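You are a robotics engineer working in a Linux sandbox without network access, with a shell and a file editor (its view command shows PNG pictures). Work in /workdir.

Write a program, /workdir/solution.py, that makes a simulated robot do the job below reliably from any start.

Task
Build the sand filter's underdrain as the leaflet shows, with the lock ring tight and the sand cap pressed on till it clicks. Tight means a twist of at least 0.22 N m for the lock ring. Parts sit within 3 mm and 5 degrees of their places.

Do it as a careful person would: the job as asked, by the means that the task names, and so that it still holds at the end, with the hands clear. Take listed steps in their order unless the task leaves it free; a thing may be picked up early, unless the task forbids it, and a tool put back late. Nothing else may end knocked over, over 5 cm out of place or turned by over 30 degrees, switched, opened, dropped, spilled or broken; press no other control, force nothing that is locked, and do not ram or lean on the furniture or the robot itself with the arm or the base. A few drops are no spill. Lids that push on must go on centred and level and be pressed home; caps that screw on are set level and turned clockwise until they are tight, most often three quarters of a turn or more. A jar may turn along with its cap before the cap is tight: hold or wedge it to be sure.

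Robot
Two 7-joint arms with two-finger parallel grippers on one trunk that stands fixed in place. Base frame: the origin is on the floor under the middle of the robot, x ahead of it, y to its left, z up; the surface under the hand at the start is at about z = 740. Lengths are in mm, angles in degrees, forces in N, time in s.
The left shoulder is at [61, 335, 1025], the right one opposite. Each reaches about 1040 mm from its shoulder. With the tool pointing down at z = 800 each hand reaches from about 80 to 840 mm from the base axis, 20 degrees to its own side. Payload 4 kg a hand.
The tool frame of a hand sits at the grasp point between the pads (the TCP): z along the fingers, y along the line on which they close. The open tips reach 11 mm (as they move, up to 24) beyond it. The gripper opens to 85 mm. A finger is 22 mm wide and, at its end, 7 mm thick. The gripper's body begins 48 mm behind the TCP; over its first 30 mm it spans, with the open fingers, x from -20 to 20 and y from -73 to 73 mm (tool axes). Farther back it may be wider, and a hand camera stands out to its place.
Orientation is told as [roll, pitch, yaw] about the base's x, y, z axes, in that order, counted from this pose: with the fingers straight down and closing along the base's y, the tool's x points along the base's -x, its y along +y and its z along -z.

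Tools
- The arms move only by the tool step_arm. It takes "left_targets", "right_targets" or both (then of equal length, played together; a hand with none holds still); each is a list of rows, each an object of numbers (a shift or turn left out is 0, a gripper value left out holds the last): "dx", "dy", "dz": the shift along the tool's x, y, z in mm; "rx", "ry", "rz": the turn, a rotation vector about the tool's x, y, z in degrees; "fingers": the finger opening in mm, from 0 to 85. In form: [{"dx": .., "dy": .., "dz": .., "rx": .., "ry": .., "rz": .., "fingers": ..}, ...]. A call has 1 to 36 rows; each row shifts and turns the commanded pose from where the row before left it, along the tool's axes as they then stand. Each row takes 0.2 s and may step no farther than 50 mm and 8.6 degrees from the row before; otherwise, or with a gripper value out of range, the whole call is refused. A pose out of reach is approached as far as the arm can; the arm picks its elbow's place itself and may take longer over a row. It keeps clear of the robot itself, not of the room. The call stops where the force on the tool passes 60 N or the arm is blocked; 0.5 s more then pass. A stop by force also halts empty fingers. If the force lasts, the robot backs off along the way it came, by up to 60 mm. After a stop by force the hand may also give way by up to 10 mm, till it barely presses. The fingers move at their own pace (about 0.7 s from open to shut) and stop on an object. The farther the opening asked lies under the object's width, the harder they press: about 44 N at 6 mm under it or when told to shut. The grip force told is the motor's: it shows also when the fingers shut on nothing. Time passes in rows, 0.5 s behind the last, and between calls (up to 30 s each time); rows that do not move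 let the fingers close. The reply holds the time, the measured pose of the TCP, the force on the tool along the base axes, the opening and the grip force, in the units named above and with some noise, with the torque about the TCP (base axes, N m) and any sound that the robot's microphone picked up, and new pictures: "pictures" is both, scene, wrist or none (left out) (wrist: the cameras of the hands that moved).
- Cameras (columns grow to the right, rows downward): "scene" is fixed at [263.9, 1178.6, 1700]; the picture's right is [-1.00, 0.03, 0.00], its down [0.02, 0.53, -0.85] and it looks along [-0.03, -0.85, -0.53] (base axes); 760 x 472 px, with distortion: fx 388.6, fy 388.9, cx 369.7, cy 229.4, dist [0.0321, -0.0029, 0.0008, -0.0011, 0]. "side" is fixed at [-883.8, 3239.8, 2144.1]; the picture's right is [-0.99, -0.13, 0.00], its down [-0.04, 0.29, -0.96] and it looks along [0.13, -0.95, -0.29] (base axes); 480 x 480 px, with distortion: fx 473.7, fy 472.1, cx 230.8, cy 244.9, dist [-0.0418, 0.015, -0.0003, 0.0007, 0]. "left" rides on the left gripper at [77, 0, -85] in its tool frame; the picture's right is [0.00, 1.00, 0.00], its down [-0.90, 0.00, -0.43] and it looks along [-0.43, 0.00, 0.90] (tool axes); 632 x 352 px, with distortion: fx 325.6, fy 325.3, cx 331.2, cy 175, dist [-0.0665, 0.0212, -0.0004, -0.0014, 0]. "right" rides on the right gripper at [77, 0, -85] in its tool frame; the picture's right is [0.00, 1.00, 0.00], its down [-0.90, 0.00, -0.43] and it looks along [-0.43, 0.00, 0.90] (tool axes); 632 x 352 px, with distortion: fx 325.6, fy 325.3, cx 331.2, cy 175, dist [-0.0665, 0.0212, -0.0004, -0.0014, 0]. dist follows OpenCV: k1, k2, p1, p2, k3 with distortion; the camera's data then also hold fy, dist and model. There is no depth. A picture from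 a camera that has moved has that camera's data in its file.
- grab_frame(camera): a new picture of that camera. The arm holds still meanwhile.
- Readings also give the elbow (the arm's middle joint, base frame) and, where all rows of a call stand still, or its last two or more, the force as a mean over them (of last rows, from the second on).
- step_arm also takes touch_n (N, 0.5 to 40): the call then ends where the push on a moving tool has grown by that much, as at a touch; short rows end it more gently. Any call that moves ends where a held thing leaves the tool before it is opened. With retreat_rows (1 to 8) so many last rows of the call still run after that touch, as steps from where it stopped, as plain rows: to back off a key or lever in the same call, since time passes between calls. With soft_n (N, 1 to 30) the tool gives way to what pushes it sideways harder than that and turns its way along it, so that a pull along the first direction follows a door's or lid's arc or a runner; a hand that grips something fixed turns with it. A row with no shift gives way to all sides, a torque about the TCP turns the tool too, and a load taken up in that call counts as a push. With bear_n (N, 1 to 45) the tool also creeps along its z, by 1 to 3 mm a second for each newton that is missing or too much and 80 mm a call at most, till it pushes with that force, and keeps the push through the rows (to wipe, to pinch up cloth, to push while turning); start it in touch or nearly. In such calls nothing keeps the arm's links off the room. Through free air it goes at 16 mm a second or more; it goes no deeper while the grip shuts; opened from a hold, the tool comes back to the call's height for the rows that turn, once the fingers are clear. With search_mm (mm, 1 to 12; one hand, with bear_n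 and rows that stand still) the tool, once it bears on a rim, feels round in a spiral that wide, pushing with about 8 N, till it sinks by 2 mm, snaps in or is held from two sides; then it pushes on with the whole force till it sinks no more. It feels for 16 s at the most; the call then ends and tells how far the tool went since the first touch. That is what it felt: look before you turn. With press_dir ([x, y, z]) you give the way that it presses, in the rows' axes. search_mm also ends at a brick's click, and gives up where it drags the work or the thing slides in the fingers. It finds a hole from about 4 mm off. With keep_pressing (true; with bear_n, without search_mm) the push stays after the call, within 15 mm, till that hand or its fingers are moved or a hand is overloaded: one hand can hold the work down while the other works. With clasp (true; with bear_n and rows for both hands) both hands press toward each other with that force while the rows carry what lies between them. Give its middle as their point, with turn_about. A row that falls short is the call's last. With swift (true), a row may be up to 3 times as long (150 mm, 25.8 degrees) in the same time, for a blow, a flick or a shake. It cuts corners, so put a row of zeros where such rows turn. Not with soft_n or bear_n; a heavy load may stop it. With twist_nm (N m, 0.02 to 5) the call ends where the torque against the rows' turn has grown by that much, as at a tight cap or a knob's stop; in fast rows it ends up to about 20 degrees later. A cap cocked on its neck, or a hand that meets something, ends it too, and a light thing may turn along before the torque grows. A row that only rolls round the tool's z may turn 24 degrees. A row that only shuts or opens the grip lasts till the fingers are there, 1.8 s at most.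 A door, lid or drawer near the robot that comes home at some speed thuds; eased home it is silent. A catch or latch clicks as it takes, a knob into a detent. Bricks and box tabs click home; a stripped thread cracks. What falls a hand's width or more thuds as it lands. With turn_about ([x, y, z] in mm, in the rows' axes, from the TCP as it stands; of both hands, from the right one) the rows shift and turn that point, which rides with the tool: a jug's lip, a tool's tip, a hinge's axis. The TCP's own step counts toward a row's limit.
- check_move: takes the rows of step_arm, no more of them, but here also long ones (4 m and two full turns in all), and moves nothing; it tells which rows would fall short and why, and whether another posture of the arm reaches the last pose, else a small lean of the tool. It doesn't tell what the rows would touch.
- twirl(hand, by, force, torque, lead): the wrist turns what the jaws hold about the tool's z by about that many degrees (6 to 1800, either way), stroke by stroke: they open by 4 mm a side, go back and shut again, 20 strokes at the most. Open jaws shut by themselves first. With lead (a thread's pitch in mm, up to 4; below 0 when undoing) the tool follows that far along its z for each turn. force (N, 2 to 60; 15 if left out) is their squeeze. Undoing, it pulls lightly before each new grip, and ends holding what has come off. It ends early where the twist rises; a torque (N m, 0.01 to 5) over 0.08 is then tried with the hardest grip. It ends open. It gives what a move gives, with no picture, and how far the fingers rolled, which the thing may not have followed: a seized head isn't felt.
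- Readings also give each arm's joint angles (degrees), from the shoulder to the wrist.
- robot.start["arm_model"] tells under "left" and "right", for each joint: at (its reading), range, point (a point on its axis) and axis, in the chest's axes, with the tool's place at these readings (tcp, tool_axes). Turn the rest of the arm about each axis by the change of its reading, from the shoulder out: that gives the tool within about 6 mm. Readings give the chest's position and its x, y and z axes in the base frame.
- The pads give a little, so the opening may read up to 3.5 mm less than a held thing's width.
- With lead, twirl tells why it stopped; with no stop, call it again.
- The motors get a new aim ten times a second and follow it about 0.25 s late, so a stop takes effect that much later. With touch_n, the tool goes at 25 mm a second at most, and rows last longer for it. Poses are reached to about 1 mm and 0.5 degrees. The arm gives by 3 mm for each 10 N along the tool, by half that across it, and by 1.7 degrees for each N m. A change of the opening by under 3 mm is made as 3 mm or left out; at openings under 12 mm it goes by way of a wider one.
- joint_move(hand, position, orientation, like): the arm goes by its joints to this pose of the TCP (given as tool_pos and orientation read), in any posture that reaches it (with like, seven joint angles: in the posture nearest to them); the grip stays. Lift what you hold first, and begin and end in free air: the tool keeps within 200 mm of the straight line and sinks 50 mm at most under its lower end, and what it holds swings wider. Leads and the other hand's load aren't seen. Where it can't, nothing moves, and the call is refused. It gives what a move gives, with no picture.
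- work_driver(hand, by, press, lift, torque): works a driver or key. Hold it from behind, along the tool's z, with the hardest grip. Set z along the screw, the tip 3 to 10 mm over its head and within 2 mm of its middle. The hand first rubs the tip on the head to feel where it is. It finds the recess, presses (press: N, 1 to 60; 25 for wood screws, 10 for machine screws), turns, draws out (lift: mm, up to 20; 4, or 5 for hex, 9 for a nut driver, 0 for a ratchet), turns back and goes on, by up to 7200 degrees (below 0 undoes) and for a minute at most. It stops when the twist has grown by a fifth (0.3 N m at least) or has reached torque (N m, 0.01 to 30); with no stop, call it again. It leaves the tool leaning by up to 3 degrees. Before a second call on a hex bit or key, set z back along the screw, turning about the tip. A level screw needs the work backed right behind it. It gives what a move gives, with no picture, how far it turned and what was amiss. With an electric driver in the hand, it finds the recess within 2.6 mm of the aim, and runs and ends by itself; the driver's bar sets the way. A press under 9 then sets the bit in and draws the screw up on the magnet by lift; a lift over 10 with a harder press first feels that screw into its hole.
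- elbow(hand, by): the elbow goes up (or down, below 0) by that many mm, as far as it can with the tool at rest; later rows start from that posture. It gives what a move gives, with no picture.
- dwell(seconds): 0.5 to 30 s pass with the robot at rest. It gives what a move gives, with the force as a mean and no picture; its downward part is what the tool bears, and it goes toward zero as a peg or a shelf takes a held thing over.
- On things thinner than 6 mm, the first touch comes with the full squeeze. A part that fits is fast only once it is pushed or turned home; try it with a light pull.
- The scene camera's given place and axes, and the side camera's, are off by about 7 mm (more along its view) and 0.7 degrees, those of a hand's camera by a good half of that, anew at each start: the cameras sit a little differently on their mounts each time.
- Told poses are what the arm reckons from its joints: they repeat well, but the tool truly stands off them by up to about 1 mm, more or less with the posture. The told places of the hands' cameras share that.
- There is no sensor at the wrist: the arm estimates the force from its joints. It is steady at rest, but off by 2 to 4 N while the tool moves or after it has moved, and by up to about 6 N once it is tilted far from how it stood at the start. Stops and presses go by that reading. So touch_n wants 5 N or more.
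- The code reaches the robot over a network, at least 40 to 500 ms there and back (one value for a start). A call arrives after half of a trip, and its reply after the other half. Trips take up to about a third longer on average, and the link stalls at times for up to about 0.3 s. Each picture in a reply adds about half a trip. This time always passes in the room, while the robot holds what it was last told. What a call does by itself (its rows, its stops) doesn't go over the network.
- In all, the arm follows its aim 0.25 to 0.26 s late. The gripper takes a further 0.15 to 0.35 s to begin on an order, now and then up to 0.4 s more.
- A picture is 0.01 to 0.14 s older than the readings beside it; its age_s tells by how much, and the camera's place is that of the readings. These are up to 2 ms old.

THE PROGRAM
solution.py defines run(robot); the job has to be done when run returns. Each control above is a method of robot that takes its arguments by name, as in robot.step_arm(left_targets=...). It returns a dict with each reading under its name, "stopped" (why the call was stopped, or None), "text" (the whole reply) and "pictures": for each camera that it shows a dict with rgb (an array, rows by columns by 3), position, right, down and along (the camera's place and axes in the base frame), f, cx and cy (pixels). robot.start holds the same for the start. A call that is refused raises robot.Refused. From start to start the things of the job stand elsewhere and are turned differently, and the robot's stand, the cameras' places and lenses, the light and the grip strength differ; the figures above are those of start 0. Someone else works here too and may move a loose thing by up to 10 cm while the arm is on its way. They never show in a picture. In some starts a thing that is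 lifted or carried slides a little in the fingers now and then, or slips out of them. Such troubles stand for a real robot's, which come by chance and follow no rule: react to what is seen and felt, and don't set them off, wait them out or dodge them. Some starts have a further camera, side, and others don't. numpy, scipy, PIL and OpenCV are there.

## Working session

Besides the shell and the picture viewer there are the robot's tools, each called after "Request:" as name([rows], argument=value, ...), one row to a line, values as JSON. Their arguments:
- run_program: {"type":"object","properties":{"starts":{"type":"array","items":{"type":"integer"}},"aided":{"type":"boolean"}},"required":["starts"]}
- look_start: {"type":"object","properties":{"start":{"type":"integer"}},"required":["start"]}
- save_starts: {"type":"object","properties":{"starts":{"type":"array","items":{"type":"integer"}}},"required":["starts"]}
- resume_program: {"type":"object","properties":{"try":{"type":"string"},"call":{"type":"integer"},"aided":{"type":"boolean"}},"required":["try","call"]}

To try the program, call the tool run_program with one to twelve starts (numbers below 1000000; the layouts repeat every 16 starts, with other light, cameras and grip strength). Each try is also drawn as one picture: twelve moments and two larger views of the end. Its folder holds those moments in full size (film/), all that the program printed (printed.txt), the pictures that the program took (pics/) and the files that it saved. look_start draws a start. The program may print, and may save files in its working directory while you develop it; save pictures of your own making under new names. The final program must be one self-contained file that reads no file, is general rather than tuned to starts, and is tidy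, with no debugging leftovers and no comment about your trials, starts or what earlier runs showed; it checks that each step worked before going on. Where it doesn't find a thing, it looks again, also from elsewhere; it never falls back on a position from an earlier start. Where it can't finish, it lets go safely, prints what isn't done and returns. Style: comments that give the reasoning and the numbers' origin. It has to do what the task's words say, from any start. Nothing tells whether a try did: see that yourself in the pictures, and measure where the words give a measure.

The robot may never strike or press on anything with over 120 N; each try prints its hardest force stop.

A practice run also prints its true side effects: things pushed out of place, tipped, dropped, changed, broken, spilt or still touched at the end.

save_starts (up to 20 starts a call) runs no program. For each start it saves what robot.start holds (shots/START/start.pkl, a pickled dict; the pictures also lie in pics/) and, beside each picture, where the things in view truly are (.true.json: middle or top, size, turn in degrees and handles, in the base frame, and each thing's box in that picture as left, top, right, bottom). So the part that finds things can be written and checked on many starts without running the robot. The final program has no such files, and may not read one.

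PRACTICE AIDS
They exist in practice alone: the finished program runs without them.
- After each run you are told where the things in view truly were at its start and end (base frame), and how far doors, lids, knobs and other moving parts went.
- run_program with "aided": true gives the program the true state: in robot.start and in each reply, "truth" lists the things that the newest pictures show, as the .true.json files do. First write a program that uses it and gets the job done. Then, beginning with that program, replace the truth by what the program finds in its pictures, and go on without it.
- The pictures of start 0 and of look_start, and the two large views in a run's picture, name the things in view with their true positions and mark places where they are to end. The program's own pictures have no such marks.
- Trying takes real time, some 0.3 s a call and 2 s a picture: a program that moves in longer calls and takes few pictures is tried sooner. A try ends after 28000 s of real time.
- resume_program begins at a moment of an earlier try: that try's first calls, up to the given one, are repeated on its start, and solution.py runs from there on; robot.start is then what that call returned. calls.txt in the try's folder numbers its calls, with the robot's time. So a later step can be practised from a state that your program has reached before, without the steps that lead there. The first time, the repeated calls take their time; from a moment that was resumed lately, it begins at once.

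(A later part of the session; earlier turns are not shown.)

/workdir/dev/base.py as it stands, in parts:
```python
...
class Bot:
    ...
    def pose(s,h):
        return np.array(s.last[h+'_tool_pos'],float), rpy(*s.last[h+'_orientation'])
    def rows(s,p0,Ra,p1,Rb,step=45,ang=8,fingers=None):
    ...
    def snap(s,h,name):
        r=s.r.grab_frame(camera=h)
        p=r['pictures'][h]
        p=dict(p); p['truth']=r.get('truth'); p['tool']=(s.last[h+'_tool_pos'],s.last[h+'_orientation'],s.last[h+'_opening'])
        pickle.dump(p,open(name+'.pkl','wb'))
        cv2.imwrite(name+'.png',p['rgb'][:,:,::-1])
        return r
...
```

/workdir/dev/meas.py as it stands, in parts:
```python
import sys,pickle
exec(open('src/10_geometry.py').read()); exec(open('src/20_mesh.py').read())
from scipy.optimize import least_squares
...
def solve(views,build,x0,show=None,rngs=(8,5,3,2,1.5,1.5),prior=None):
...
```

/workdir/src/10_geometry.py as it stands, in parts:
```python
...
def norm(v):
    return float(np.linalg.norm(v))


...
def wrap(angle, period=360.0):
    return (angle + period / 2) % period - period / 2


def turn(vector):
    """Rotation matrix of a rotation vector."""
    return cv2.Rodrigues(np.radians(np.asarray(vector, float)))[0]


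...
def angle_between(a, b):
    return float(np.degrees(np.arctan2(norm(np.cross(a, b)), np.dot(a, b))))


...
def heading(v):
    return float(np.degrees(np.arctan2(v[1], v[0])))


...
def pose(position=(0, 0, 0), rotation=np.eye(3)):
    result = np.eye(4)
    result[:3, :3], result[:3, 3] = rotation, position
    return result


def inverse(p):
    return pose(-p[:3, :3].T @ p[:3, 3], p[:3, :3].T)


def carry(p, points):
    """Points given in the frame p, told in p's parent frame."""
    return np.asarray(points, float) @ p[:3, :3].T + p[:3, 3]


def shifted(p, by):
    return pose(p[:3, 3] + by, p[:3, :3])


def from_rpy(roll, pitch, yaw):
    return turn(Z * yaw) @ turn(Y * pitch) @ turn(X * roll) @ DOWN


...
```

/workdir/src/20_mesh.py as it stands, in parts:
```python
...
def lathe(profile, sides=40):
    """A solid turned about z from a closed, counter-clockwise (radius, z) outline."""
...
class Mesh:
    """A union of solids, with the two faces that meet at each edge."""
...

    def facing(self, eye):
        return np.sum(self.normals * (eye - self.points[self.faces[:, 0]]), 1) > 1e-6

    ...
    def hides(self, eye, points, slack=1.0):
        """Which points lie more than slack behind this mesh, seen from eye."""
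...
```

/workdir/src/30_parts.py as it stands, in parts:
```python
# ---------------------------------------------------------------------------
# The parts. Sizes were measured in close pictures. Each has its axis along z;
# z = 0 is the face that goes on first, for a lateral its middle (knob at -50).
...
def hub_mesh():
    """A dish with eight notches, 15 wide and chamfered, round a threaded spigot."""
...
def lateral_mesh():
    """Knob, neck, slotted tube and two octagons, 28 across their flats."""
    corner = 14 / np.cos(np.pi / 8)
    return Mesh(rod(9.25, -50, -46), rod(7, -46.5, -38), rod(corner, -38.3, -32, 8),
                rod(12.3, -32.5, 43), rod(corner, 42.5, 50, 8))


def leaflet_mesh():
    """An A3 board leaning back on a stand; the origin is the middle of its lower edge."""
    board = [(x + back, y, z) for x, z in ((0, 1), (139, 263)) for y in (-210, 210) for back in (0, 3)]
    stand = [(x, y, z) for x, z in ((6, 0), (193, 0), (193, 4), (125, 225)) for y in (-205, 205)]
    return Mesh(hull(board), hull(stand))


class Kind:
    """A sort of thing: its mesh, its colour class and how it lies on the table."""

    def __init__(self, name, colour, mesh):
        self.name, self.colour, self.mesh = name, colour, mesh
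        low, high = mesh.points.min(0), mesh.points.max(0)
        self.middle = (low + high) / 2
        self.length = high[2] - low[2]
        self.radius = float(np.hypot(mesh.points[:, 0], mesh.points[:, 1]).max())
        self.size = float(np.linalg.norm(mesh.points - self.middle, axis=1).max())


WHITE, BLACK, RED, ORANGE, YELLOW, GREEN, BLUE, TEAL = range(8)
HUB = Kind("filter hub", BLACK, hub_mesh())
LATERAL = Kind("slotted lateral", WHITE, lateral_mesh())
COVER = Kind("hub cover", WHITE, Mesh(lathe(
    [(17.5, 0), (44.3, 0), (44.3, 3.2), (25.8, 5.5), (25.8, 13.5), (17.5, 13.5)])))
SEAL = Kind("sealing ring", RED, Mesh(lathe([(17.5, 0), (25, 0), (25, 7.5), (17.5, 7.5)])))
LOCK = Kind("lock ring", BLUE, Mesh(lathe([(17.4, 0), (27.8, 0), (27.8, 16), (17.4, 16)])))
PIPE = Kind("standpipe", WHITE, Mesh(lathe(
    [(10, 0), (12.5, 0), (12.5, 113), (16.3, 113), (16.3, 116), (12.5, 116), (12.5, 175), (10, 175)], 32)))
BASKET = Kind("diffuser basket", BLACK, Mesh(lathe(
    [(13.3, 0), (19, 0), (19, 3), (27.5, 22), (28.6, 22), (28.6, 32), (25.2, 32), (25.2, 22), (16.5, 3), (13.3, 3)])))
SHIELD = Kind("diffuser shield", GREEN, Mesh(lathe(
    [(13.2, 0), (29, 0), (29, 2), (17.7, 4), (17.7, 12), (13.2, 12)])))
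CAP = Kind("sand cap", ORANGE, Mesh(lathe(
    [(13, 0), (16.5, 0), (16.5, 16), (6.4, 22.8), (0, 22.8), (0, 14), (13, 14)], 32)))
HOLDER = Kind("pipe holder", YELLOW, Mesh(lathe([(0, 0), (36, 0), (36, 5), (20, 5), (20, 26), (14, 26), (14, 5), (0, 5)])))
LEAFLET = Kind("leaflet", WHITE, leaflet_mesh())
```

View /tmp/a.png

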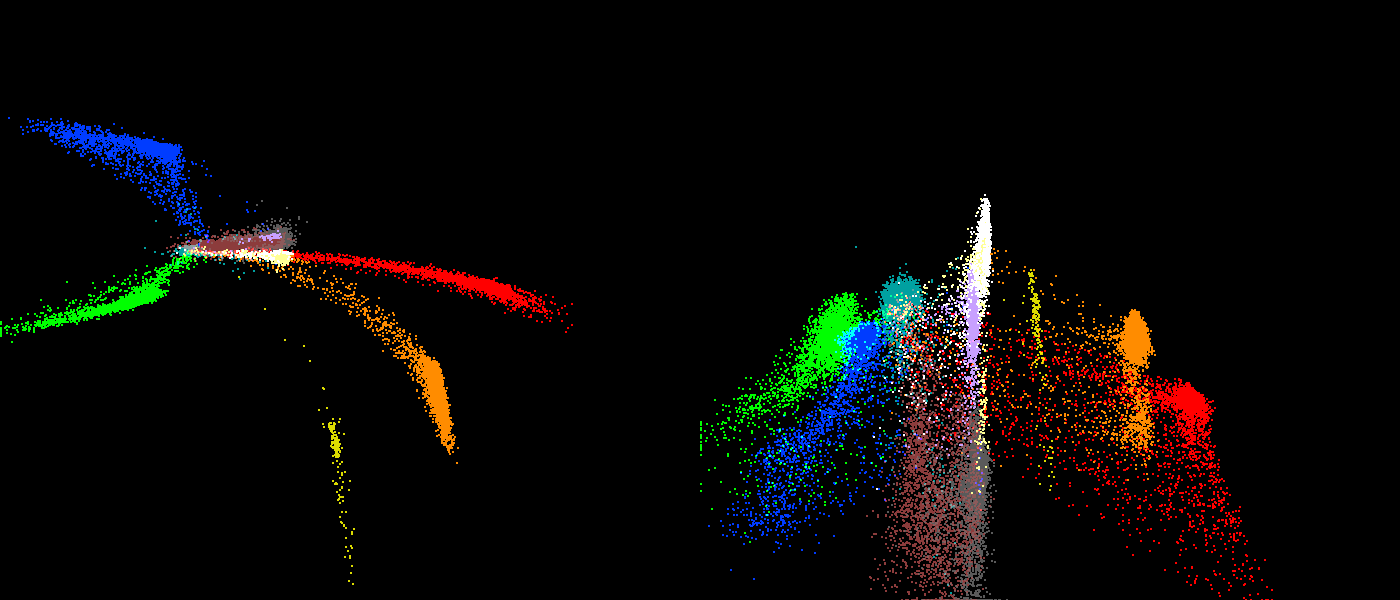

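```bash
cd /workdir; export OMP_NUM_THREADS=1 OPENBLAS_NUM_THREADS=1
python3 - <<'EOF'
s=open('src/30_parts.py').read()
a=s.index('class Kind:'); 
s=s[:a]+'''class Kind:
    """A sort of thing. tilts: the angles of its axis from upright at which it can rest, usual one first."""

    def __init__(self, name, colour, mesh, tilts, period=0):
        self.name, self.colour, self.mesh, self.tilts = name, colour, mesh, tilts
        self.period = period                    # degrees after which it looks the same; 0 if round
        low, high = mesh.points.min(0), mesh.points.max(0)
        self.middle = (low + high) / 2
        self.length = high[2] - low[2]
        self.radius = float(np.hypot(mesh.points[:, 0], mesh.points[:, 1]).max())
        self.size = float(np.linalg.norm(mesh.points - self.middle, axis=1).max())
        self.cloud = mesh.cloud(12 if self.size > 100 else 5)

    def resting(self, place, tilt, yaw):
        """Its pose with its middle over place, resting at place's height."""
        rotation = turn(Z * yaw) @ turn(Y * tilt)
        position = place - rotation @ self.middle
        position[2] = place[2] - (self.mesh.points @ rotation[2]).min()
        return pose(position, rotation)


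def ring(*profile, sides=40):
    return Mesh(lathe(profile, sides))


WHITE, GREY, BLACK, RED, ORANGE, YELLOW, GREEN, BLUE, TEAL, HIDDEN = range(10)
HUB = Kind("filter hub", BLACK, hub_mesh(), (0, 180, 119), 45)
LATERAL = Kind("slotted lateral", WHITE, lateral_mesh(), (90, 180), 45)
COVER = Kind("hub cover", GREY, ring(
    (17.5, 0), (44.3, 0), (44.3, 3.2), (25.8, 5.5), (25.8, 13.5), (17.5, 13.5)), (0, 180))
SEAL = Kind("sealing ring", RED, ring((17.5, 0), (25, 0), (25, 7.5), (17.5, 7.5)), (0, 90))
LOCK = Kind("lock ring", BLUE, ring((17.4, 0), (27.8, 0), (27.8, 16), (17.4, 16)), (0, 90))
PIPE = Kind("standpipe", WHITE, ring(
    (10, 0), (12.5, 0), (12.5, 113), (16.3, 113), (16.3, 116), (12.5, 116), (12.5, 175), (10, 175), sides=32),
    (0, 88, 180))
BASKET = Kind("diffuser basket", BLACK, ring(
    (13.3, 0), (19, 0), (19, 3), (27.5, 22), (28.6, 22), (28.6, 32), (25.2, 32), (25.2, 22), (16.5, 3), (13.3, 3)),
    (0, 180, 66, 90))
SHIELD = Kind("diffuser shield", GREEN, ring((13.2, 0), (29, 0), (29, 2), (17.7, 4), (17.7, 12), (13.2, 12)), (0, 180))
CAP = Kind("sand cap", ORANGE, ring(
    (13, 0), (16.5, 0), (16.5, 16), (6.4, 22.8), (0, 22.8), (0, 14), (13, 14), sides=32), (0, 90, 146, 180))
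HOLDER = Kind("pipe holder", YELLOW, ring((0, 0), (36, 0), (36, 5), (20, 5), (20, 26), (14, 26), (14, 5), (0, 5)), (0,))
LEAFLET = Kind("leaflet", WHITE, leaflet_mesh(), (0,), 360)
PARTS = (HUB, LATERAL, COVER, SEAL, LOCK, PIPE, BASKET, SHIELD, CAP)      # in the leaflet's order


class Thing:
    """A thing on the table, as last seen."""

    def __init__(self, kind, at):
        self.kind, self.pose = kind, at
        self.built_in = False
        self.doubt = 0.0                        # how far it may lie from its pose

    @property
    def middle(self):
        return carry(self.pose, self.kind.middle)

    @property
    def axis(self):
        return self.pose[:3, 2]

    @property
    def cloud(self):
        return carry(self.pose, self.kind.cloud)


'''
open('src/30_parts.py','w').write(s)
s=open('src/20_mesh.py').read()
s=s.replace('''    def facing(self, eye):''','''    def cloud(self, spacing):
        """Points about spacing apart all over the surface."""
        points = []
        for a, b, c in self.points[self.faces]:
            n = int(max(norm(b - a), norm(c - a), norm(c - b)) / spacing) + 1
            u, v = np.triu_indices(n + 1)
            points.append(a + np.outer(u / n, b - a) + np.outer(1 - v / n, c - a))
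        points = np.vstack(points)
        # Of the points in each cell the outermost is kept, so that the cloud is no smaller than the thing.
        points = points[np.argsort(-np.linalg.norm(points - points.mean(0), axis=1))]
        return points[np.unique(np.round(points / spacing), axis=0, return_index=True)[1]]

    def facing(self, eye):''')
open('src/20_mesh.py','w').write(s)
EOF
cat > src/40_vision.py <<'EOF'
# ---------------------------------------------------------------------------
# Seeing. Only the hand cameras are used: the fixed ones may stand metres away.
# ---------------------------------------------------------------------------

# The hand camera's given place and axes (right, down, along) in the tool frame.
GIVEN_MOUNT = pose((77, 0, -85), turn(Y * -25.5) @ turn(Z * 90))


def tip_reach(opening):
    """How far the finger tips stand beyond the TCP: they swing on links 57 long (11 open, 24 shut)."""
    return np.sqrt(57.1 ** 2 - (opening / 2 - 4.9) ** 2) - 32.5


def finger_blocks(opening):
    """Corners of the convex blocks of both fingers that show in the hand's picture."""
    tip, y = tip_reach(opening), opening / 2
    blocks = [[(11, y, tip), (11, y + 7, tip), (11, y, tip - 38), (11, y + 7, tip - 38)],
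              [(8, y + 7, tip - 6), (8, y + 13, tip - 6), (8, y + 7, tip - 38), (8, y + 15, tip - 38)],
              [(17, y + 1, tip - 37), (17, y + 14, tip - 37), (12, y + 34, tip - 45), (12, y + 45, -55), (20, y / 2, -55)]]
    return [np.array([(front * x, side * y, z) for x, y, z in block for front in (-1, 1)])
            for block in blocks for side in (-1, 1)]


def colour_classes(rgb):
    """Each pixel's colour class, and the table's brightness.

    Light and colour cast differ, so colours are taken as log ratios to the teal table's.
    Each limit lies about midway between the two classes that it parts."""
    log = np.log(cv2.GaussianBlur(rgb, (0, 0), 0.9) + 6)
    red, blue, bright = log[..., 0] - log[..., 1], log[..., 2] - log[..., 1], log[..., 1]
    table = (red < -0.17) & (red > -0.55) & (np.abs(blue) < 0.14) & (bright > 4.1)
    base = (-0.36, -0.02, 4.75)
    if table.sum() > 3000:
        base = np.median(red[table]), np.median(blue[table]), np.percentile(bright[table], 60)
    red, blue, bright = red - base[0], blue - base[1], bright - base[2]
    classes = np.select(
        [blue > 0.25, (blue < -0.13) & (red < 0.03), (blue < -0.35) & (blue < -1.15 * red),
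         (red > 0.55) & (blue < -0.4 * red), red > 0.6, (bright < -0.62) & (red > 0.12), bright < -1.05,
         (red > 0.18) & (blue > 0.022), red > 0.18],
        [BLUE, GREEN, YELLOW, ORANGE, RED, BLACK, BLACK, GREY, WHITE], TEAL)
    return classes.astype(np.uint8), float(np.exp(base[2]))


class Picture:
    """A hand camera's picture with the pose of the tool that carried it."""

    def __init__(self, data, tool, opening, mount):
        self.data, self.tool = data, tool
        self.lens = np.array([[data["f"], 0, data["cx"]], [0, data.get("fy", data["f"]), data["cy"]], [0, 0, 1]])
        self.dist = np.array(data.get("dist", np.zeros(5)), float)
        rgb = np.asarray(data["rgb"], np.float32)
        self.classes, brightness = colour_classes(rgb)
        self.rgb = cv2.GaussianBlur(rgb, (0, 0), 0.6) * (120 / brightness)
        self.height, self.width = self.classes.shape
        self.mount_at(mount)
        fingers = np.zeros_like(self.classes)
        for block in finger_blocks(opening):
            cv2.fillConvexPoly(fingers, cv2.convexHull(self.project(carry(tool, block)).astype(np.int32)), 1)
        # 4 mm of mounting error shifts the fingers by 11 px until the mount has been measured.
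        margin = 27 if mount is GIVEN_MOUNT else 7
        self.classes[cv2.dilate(fingers, np.ones((margin, margin))) > 0] = HIDDEN

    def mount_at(self, mount):
        self.camera = self.tool @ mount
        self.eye = self.camera[:3, 3]

    def project(self, points):
        local = (points - self.eye) @ self.camera[:3, :3]
        # The lens formula holds inside the picture only, so what lies far outside is pinned there.
        x, y = np.clip(local[..., :2] / np.maximum(local[..., 2:], 1.0), -2, 2).T
        k1, k2, p1, p2, k3 = self.dist
        rr = x * x + y * y
        gain = 1 + rr * (k1 + rr * (k2 + rr * k3))
        bent = np.array([x * gain + 2 * p1 * x * y + p2 * (rr + 2 * x * x),
                         y * gain + p1 * (rr + 2 * y * y) + 2 * p2 * x * y]).T
        return bent * np.diag(self.lens)[:2] + self.lens[:2, 2]

    def on_plane(self, pixels, point, normal=Z):
        """Where the rays through these pixels meet a plane."""
        flat = cv2.undistortPoints(np.array(pixels, float).reshape(-1, 1, 2), self.lens, self.dist)[:, 0]
        rays = np.column_stack([flat, np.ones(len(flat))]) @ self.camera[:3, :3].T
        return self.eye + rays * (np.dot(point - self.eye, normal) / (rays @ normal))[:, None]

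    def class_at(self, pixels):
        u, v = np.round(pixels).astype(int).T
        inside = (u >= 2) & (v >= 2) & (u < self.width - 2) & (v < self.height - 2)
        return np.where(inside, self.classes[v * inside, u * inside], HIDDEN)

    def scale(self, point):
        """Pixels per mm at this point."""
        return self.lens[0, 0] / max(np.dot(point - self.eye, self.camera[:3, 2]), 30.0)

    def stencil(self, kind, at):
        """The thing's silhouette as a small mask, and that mask's upper left corner."""
        pixels = self.project(carry(at, kind.mesh.points))
        corner = np.floor(pixels.min(0)).astype(int)
        mask = np.zeros((np.ceil(pixels.max(0)).astype(int) - corner + 1)[::-1], np.uint8)
        faces = kind.mesh.faces[kind.mesh.facing(carry(inverse(at), self.eye))]
        for face in ((pixels - corner) * 16).astype(np.int32)[faces]:
            cv2.fillConvexPoly(mask, face, 1, shift=4)
        return mask, corner

    def silhouette(self, kind, at):
        mask, corner = self.stencil(kind, at)
        return cut(mask, -corner, (self.height, self.width)) > 0

    def may_show(self, thing):
        return bool((self.class_at(self.project(thing.cloud[::5])) != HIDDEN).any())

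    def edges(self, kind, at, reach, others=()):
        """Look for the thing's edges within reach pixels of where the pose puts them.

        For each edge point in view: the point, the pixels that it crosses its edge by per mm of
        shift, how far off the picture's edge lies, that edge's weight, and whether it is a contour."""
        eye = carry(inverse(at), self.eye)
        spacing = max(1.5, 3 / self.scale(carry(at, kind.middle)))
        points, along, contour = kind.mesh.outline(eye, spacing)
        use = ~kind.mesh.hides(eye, points)
        total = max(np.sum(contour & use), 1)
        points, along = carry(at, points), along @ at[:3, :3].T
        pixels = self.project(points)
        across = (self.project(points + 0.05 * along) - pixels) @ [[0, 1], [-1, 0]]
        across /= np.maximum(np.linalg.norm(across, axis=1, keepdims=True), 1e-9)
        use &= self.class_at(pixels) != HIDDEN
        for other in others:
            near = use & (distance_to_line(other.middle, self.eye, points) < other.kind.size)
            if near.any():
                back = inverse(other.pose)
                use[near] = ~other.kind.mesh.hides(carry(back, self.eye), carry(back, points[near]), 1.5)
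        points, pixels, across, contour = points[use], pixels[use], across[use], contour[use]
        if not use.any():
            return Edges(points, points, *np.zeros((2, 0)), contour, 0.0)
        steps = np.arange(-reach - 1, reach + 1.1, 0.5)
        colours = 0
        for aside in (-1, 0, 1):                # three lines side by side, against the grain
            line = (pixels + aside * across @ [[0, 1], [-1, 0]])[:, None] + steps[:, None] * across[:, None]
            colours += cv2.remap(self.rgb, line.astype(np.float32), None, cv2.INTER_LINEAR,
                                 borderMode=cv2.BORDER_REPLICATE) / 3
        slope = np.linalg.norm(colours[:, 2:] - colours[:, :-2], axis=2)
        before, here, after, steps = slope[:, :-2], slope[:, 1:-1], slope[:, 2:], steps[2:-2]
        merit = np.minimum(here, 18) * np.exp(-(steps / reach) ** 2) * ((here > before) & (here >= after))
        best = np.arange(len(merit)), merit.argmax(1)
        bend = np.minimum(before[best] - 2 * here[best] + after[best], -1e-6)
        offset = steps[best[1]] + np.clip(0.25 * (before[best] - after[best]) / bend, -0.25, 0.25)
        # Grain alone makes slopes of up to 3 grey levels a pixel; a clear edge makes 10 or more.
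        weight = np.clip((here[best] - 3) / 7, 0, 1) * (merit[best] > 0)
        gain = np.column_stack([np.sum((self.project(points + 0.05 * e) - pixels) * across, 1) / 0.05 for e in (X, Y, Z)])
        return Edges(points, gain, offset, weight, contour, contour.sum() / total)


Edges = namedtuple("Edges", "points gain offset weight contour share")
# support: the part of the contour in view that lies on an edge; share: the part that is in view.
Fit = namedtuple("Fit", "pose support share")


def cut(image, corner, shape, fill=0):
    """A window of an image that may reach over its border."""
    shift = np.array([[1, 0, -corner[0]], [0, 1, -corner[1]]], float)
    return cv2.warpAffine(image, shift, (int(shape[1]), int(shape[0])), flags=cv2.INTER_NEAREST, borderValue=fill)


def distance_to_line(point, start, ends):
    rays = ends - start
    along = np.clip(rays @ (point - start) / np.sum(rays * rays, 1), 0, 1)
    return np.linalg.norm(start + along[:, None] * rays - point, axis=1)


def motion_gain(edges, frame):
    """Pixels of edge shift for each mm along and each degree about the axes of a frame."""
    gain, arm = edges.gain @ frame[:3, :3], carry(inverse(frame), edges.points)
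    return np.hstack([gain, np.radians(np.cross(arm, gain))])


def moved(p, frame, motion):
    return frame @ pose(motion[:3], turn(motion[3:])) @ inverse(frame) @ p


def robust(edges, reach):
    """Weights that let stray edges count little."""
    return edges.weight * np.where(edges.contour, 1.0, 0.5) / (1 + (edges.offset / (0.3 * reach)) ** 2)


# How far a fit may move a thing, as shifts and turns; 0 holds it.
ON_TABLE = (20, 20, 0, 0, 0, 20)
FREE = (10, 10, 10, 10, 10, 10)


def refine(pictures, kind, at, freedom=ON_TABLE, axes=np.eye(3), others=(), reaches=(4, 3, 2, 1.5, 1.5)):
    """Move a thing until its edges lie on the pictures' edges."""
    freedom, total = np.array(freedom, float), np.zeros(6)
    for reach in reaches:
        frame = pose(carry(at, kind.middle), axes)
        found = [picture.edges(kind, at, reach, others) for picture in pictures]
        gain = np.vstack([motion_gain(e, frame) for e in found]) * freedom
        offset = np.concatenate([e.offset for e in found])
        # Neighbouring edge points err together, so each counts as a fifth of a measurement.
        weight = np.concatenate([robust(e, reach) for e in found]) * 0.2
        step = np.linalg.solve(gain.T @ (gain * weight[:, None]) + np.eye(6), gain.T @ (weight * offset) - total)
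        total += step
        at = moved(at, frame, step * freedom)
    return judge(pictures, kind, at, others)


def judge(pictures, kind, at, others=()):
    """How well the pictures bear out this pose. An edge counts within 1 px or 0.5 mm."""
    hits, count, share = 0.0, 0, 0.0
    for picture in pictures:
        slack = max(1.0, 0.5 * picture.scale(carry(at, kind.middle)))
        e = picture.edges(kind, at, slack + 1, others)
        hits += np.sum(np.minimum(2 * e.weight, 1) * e.contour * (np.abs(e.offset) < slack))
        count += e.contour.sum()
        share = max(share, e.share)
    return Fit(at, hits / max(count, 1), share)


def evidence(picture, kind, taken=None):
    """What each pixel says for a thing covering it: its colour is for it, bare table against it."""
    votes = np.full(10, -0.3, np.float32)
    votes[TEAL], votes[HIDDEN] = -1, 0
    if kind.colour in (WHITE, GREY):
        votes[[WHITE, GREY, BLACK]] = 0.3, 0.3, 0       # these two hues lie close, and slots look black
    votes[kind.colour] = 1
    votes = votes[picture.classes]
    if taken is not None:
        votes[taken] = np.minimum(votes[taken], -0.1).clip(-0.3)
    return votes


def slide(picture, kind, at, votes, window, normal=Z):
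    """Shift a pose by up to window mm, square to normal, to where its silhouette gets the most votes."""
    middle = carry(at, kind.middle)
    mask, corner = picture.stencil(kind, at)
    pad = int(min(window * picture.scale(middle), 150)) + 1
    sums = cv2.matchTemplate(cut(votes, corner - pad, np.add(mask.shape, 2 * pad)), mask.astype(np.float32), cv2.TM_CCORR)
    v, u = np.indices(sums.shape) - pad
    best = np.argmax(sums - 0.02 * np.hypot(u, v))      # ties go to the smaller shift
    pixel = picture.project(middle[None]) + [u.flat[best], v.flat[best]]
    return sums.flat[best], shifted(at, picture.on_plane(pixel, middle, normal)[0] - middle)


def coverage(picture, kind, at, votes):
    """The votes under a silhouette: their sum, and their mean over what is in view."""
    under = picture.silhouette(kind, at) & (picture.classes != HIDDEN)
    total = float(votes[under].sum())
    return total, total / max(under.sum(), 1)


def explain(picture, kinds, blob, taken, table, others=()):
    """The kind and resting pose that best account for a patch of colour: (merit, kind, fit) or None."""
    v, u = np.nonzero(blob)
    inner = np.argmin((u - u.mean()) ** 2 + (v - v.mean()) ** 2)
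    pixel = (u.mean(), v.mean()) if len(kinds) == 1 else (u[inner], v[inner])
    trials = []
    for kind in kinds:
        votes = evidence(picture, kind, taken)
        for tilt in kind.tilts:
            lift = carry(kind.resting(np.zeros(3), tilt, 0), kind.middle)[2]
            place = picture.on_plane(pixel, Z * (table + lift))[0] - Z * lift
            if np.dot(place - picture.eye, picture.camera[:3, 2]) < 60 + lift:
                continue
            if tilt % 180:
                yaws = range(0, 360, 12 if kind.size > 45 else 30)
            else:
                yaws = range(0, max(kind.period, 1), 9)
            tried = [slide(picture, kind, kind.resting(place, tilt, yaw), votes, kind.size) for yaw in yaws]
            tried.sort(key=lambda t: -t[0])
            # The silhouette's shape changes with its place, so the best ones are slid once more.
            trials += [(*slide(picture, kind, at, votes, 8), kind, tilt, votes) for _, at in tried[:3]]
    trials.sort(key=lambda t: -t[0])
    best = None
    for total, at, kind, tilt, votes in trials[:7]:
        if total < max(0.6 * trials[0][0], 30):
            break
        fit = refine([picture], kind, at, others=others)
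        total, mean = coverage(picture, kind, fit.pose, votes)
        merit = total * fit.support * (1.0 if tilt == kind.tilts[0] else 0.85)
        if mean > 0.35 and fit.support > 0.55 and fit.share > 0.3 and (best is None or merit > best[0]):
            best = merit, kind, fit
    return best


def blobs(picture, colours, taken, table):
    """Unexplained patches of these colours, largest first. Plank joints and fringes are too thin to count."""
    mask = (np.isin(picture.classes, colours) & ~taken).astype(np.uint8)
    count, labels, stats, centres = cv2.connectedComponentsWithStats(cv2.morphologyEx(mask, cv2.MORPH_OPEN, np.ones((3, 3))))
    for i in np.argsort(-stats[1:, cv2.CC_STAT_AREA]) + 1:
        place = picture.on_plane(centres[i], Z * table)[0]
        if stats[i, cv2.CC_STAT_AREA] > max(40, 150 * picture.scale(place) ** 2):      # 150 mm2: a quarter of the cap
            yield labels == i


def grow(mask, pixels):
    return cv2.dilate(mask.astype(np.uint8), np.ones((2 * pixels + 1, 2 * pixels + 1))) > 0


def detect(picture, kinds, taken, table, others=()):
    """Things of these kinds that rest on the table outside the taken pixels: a list of (kind, fit)."""
    found, taken, others = [], taken.copy(), list(others)
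    for colours in ((RED,), (ORANGE,), (YELLOW,), (GREEN,), (BLUE,), (BLACK,), (WHITE, GREY)):
        matching = [kind for kind in kinds if kind.colour in colours]
        failed = np.zeros_like(taken)
        for _ in range(14 if matching else 0):
            blob = next(blobs(picture, colours, taken | failed, table), None)
            if blob is None:
                break
            best = explain(picture, matching, blob, taken, table, others)
            outline = None if best is None else grow(picture.silhouette(best[1], best[2].pose), 2)
            if best is None or not (outline & blob).any():
                failed |= blob
            if best is not None:
                found.append(best[1:])
                others.append(Thing(best[1], best[2].pose))
                taken |= outline
    return found


def off_table(picture):
    """Pixels beyond the table top, which is convex: floor and pool are no parts."""
    teal = cv2.morphologyEx((picture.classes == TEAL).astype(np.uint8), cv2.MORPH_OPEN, np.ones((7, 7)))
    top = np.zeros_like(teal)
    if teal.any():
        cv2.fillConvexPoly(top, cv2.convexHull(cv2.findNonZero(teal)), 1)
    return top == 0


EOF
sed -i '1i from collections import namedtuple\n' src/10_geometry.py
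cat > dev/lib.py <<'EOF'
import pickle,json,glob,time,sys,os
for _f in sorted(glob.glob('/workdir/src/*.py')): exec(compile(open(_f).read(),_f,'exec'))
np.set_printoptions(precision=2,suppress=True,linewidth=160)
PAL=np.array([(255,255,255),(200,150,170),(30,30,30),(0,0,255),(0,140,255),(0,230,230),(0,200,0),(255,60,0),(120,110,50),(90,0,90)],np.uint8)
def load(f): return pickle.load(open(f,'rb'))
def start_pic(s,h):
    st=load(f'/workdir/shots/{s}/start.pkl')
    return Picture(st['pictures'][h],pose(st[h+'_tool_pos'],from_rpy(*st[h+'_orientation'])),st[h+'_opening'],GIVEN_MOUNT)
def overlay(p,items,sc=1,cls=False):
    im=PAL[p.classes] if cls else np.ascontiguousarray(p.data['rgb'][:,:,::-1])
    im=cv2.resize(im,None,fx=sc,fy=sc,interpolation=cv2.INTER_CUBIC)
    for k,at in items:
        e=p.edges(k,at,2)
        for q,o in zip(p.project(e.points),e.offset): cv2.circle(im,tuple(np.round((q+.5)*sc-.5).astype(int).tolist()),0 if sc<2 else 1,(0,255,255) if abs(o)<1 else (255,0,255),-1)
    return im
def grid(ims,cols,f='/tmp/a.png'):
    ims=list(ims)
    while len(ims)%cols: ims.append(ims[0]*0)
    cv2.imwrite(f,np.vstack([np.hstack(ims[i:i+cols]) for i in range(0,len(ims),cols)]))
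EOF
cat > dev/t_detect.py <<'EOF'
exec(open('dev/lib.py').read())
ims=[]; import collections; C=collections.Counter(); t0=time.time()
for s in map(int,sys.argv[1:]):
  for h in ('left','right'):
    p=start_pic(s,h); T=json.load(open(f'shots/{s}/pics/000_{h}.true.json'))['things']
    F=detect(p,PARTS+(HOLDER,),off_table(p),740); used=set(); bad=False
    for k,f in F:
        m=carry(f.pose,k.middle); c=[(norm(m-t['centre']),i) for i,t in enumerate(T) if t['name']==k.name]
        d,i=min(c) if c else (999,-1); tilt=angle_between(f.pose[:3,2],Z)
        ye=abs(wrap(heading(f.pose[:3,2])-T[i]['yaw'])) if k is LATERAL and i>=0 else 0
        if k is HOLDER: continue
        if d>20 or abs(tilt-k.tilts[0])>5 or ye>6: print(s,h,'BAD',k.name,m,'d %.0f tilt %.0f ye %.0f sup %.2f share %.2f'%(d,tilt,ye,f.support,f.share)); C['bad']+=1; bad=True
        else: C['ok']+=1
        if d<20: used.add(i)
    for i,t in enumerate(T):
        b=t['box']
        if i not in used and t['name'] not in('leaflet','pipe holder') and b[0]>2 and b[1]>2 and b[2]<629 and b[3]<222: print(s,h,'MISS',t['name'],b); C['miss']+=1; bad=True
    if bad and len(ims)<12: ims+=[overlay(p,[(k,f.pose) for k,f in F],cls=True)]
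print(C,time.time()-t0)
if ims: grid(ims[:9],3)
EOF
python3 dev/t_detect.py 0 1 2 3 4 5 6 7
```

```text
Traceback (most recent call last):
  File "/workdir/dev/t_detect.py", line 16, in <module>
    b=t['box']
      ~^^^^^^^
KeyError: 'box'
```

```bash
cd /workdir; export OMP_NUM_THREADS=1 OPENBLAS_NUM_THREADS=1; sed -i "s/b=t\['box'\]/b=t.get('box',[0,0,0,0])/" dev/t_detect.py; python3 dev/t_detect.py 0 1 2 3 4 5 6 7
```

```text
1 left BAD standpipe [886.06  75.42 755.49] d 235 tilt 88 ye 0 sup 0.74 share 0.44
2 right MISS diffuser basket [337, 43, 402, 110]
3 left BAD standpipe [853.1   94.56 755.49] d 664 tilt 88 ye 0 sup 0.57 share 1.00
4 left BAD slotted lateral [653.22 554.36 754.  ] d 17 tilt 90 ye 180 sup 0.93 share 0.61
4 left BAD hub cover [ 538.09 -306.2   746.75] d 5 tilt 180 ye 0 sup 0.86 share 0.38
4 right BAD diffuser basket [647.72  71.88 768.51] d 14 tilt 90 ye 0 sup 0.61 share 0.81
5 right BAD slotted lateral [658.71 345.61 754.  ] d 7 tilt 90 ye 175 sup 0.71 share 0.38
6 left BAD slotted lateral [ 771.74 -159.37  754.  ] d 361 tilt 90 ye 39 sup 0.57 share 1.00
6 right BAD slotted lateral [751.12 136.2  754.  ] d 106 tilt 90 ye 135 sup 0.63 share 0.43
7 left BAD slotted lateral [ 773.43 -162.11  754.  ] d 309 tilt 90 ye 4 sup 0.59 share 0.45
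7 right MISS diffuser basket [532, 173, 580, 214]
Counter({'ok': 152, 'bad': 9, 'miss': 2}) 37.07656407356262
```

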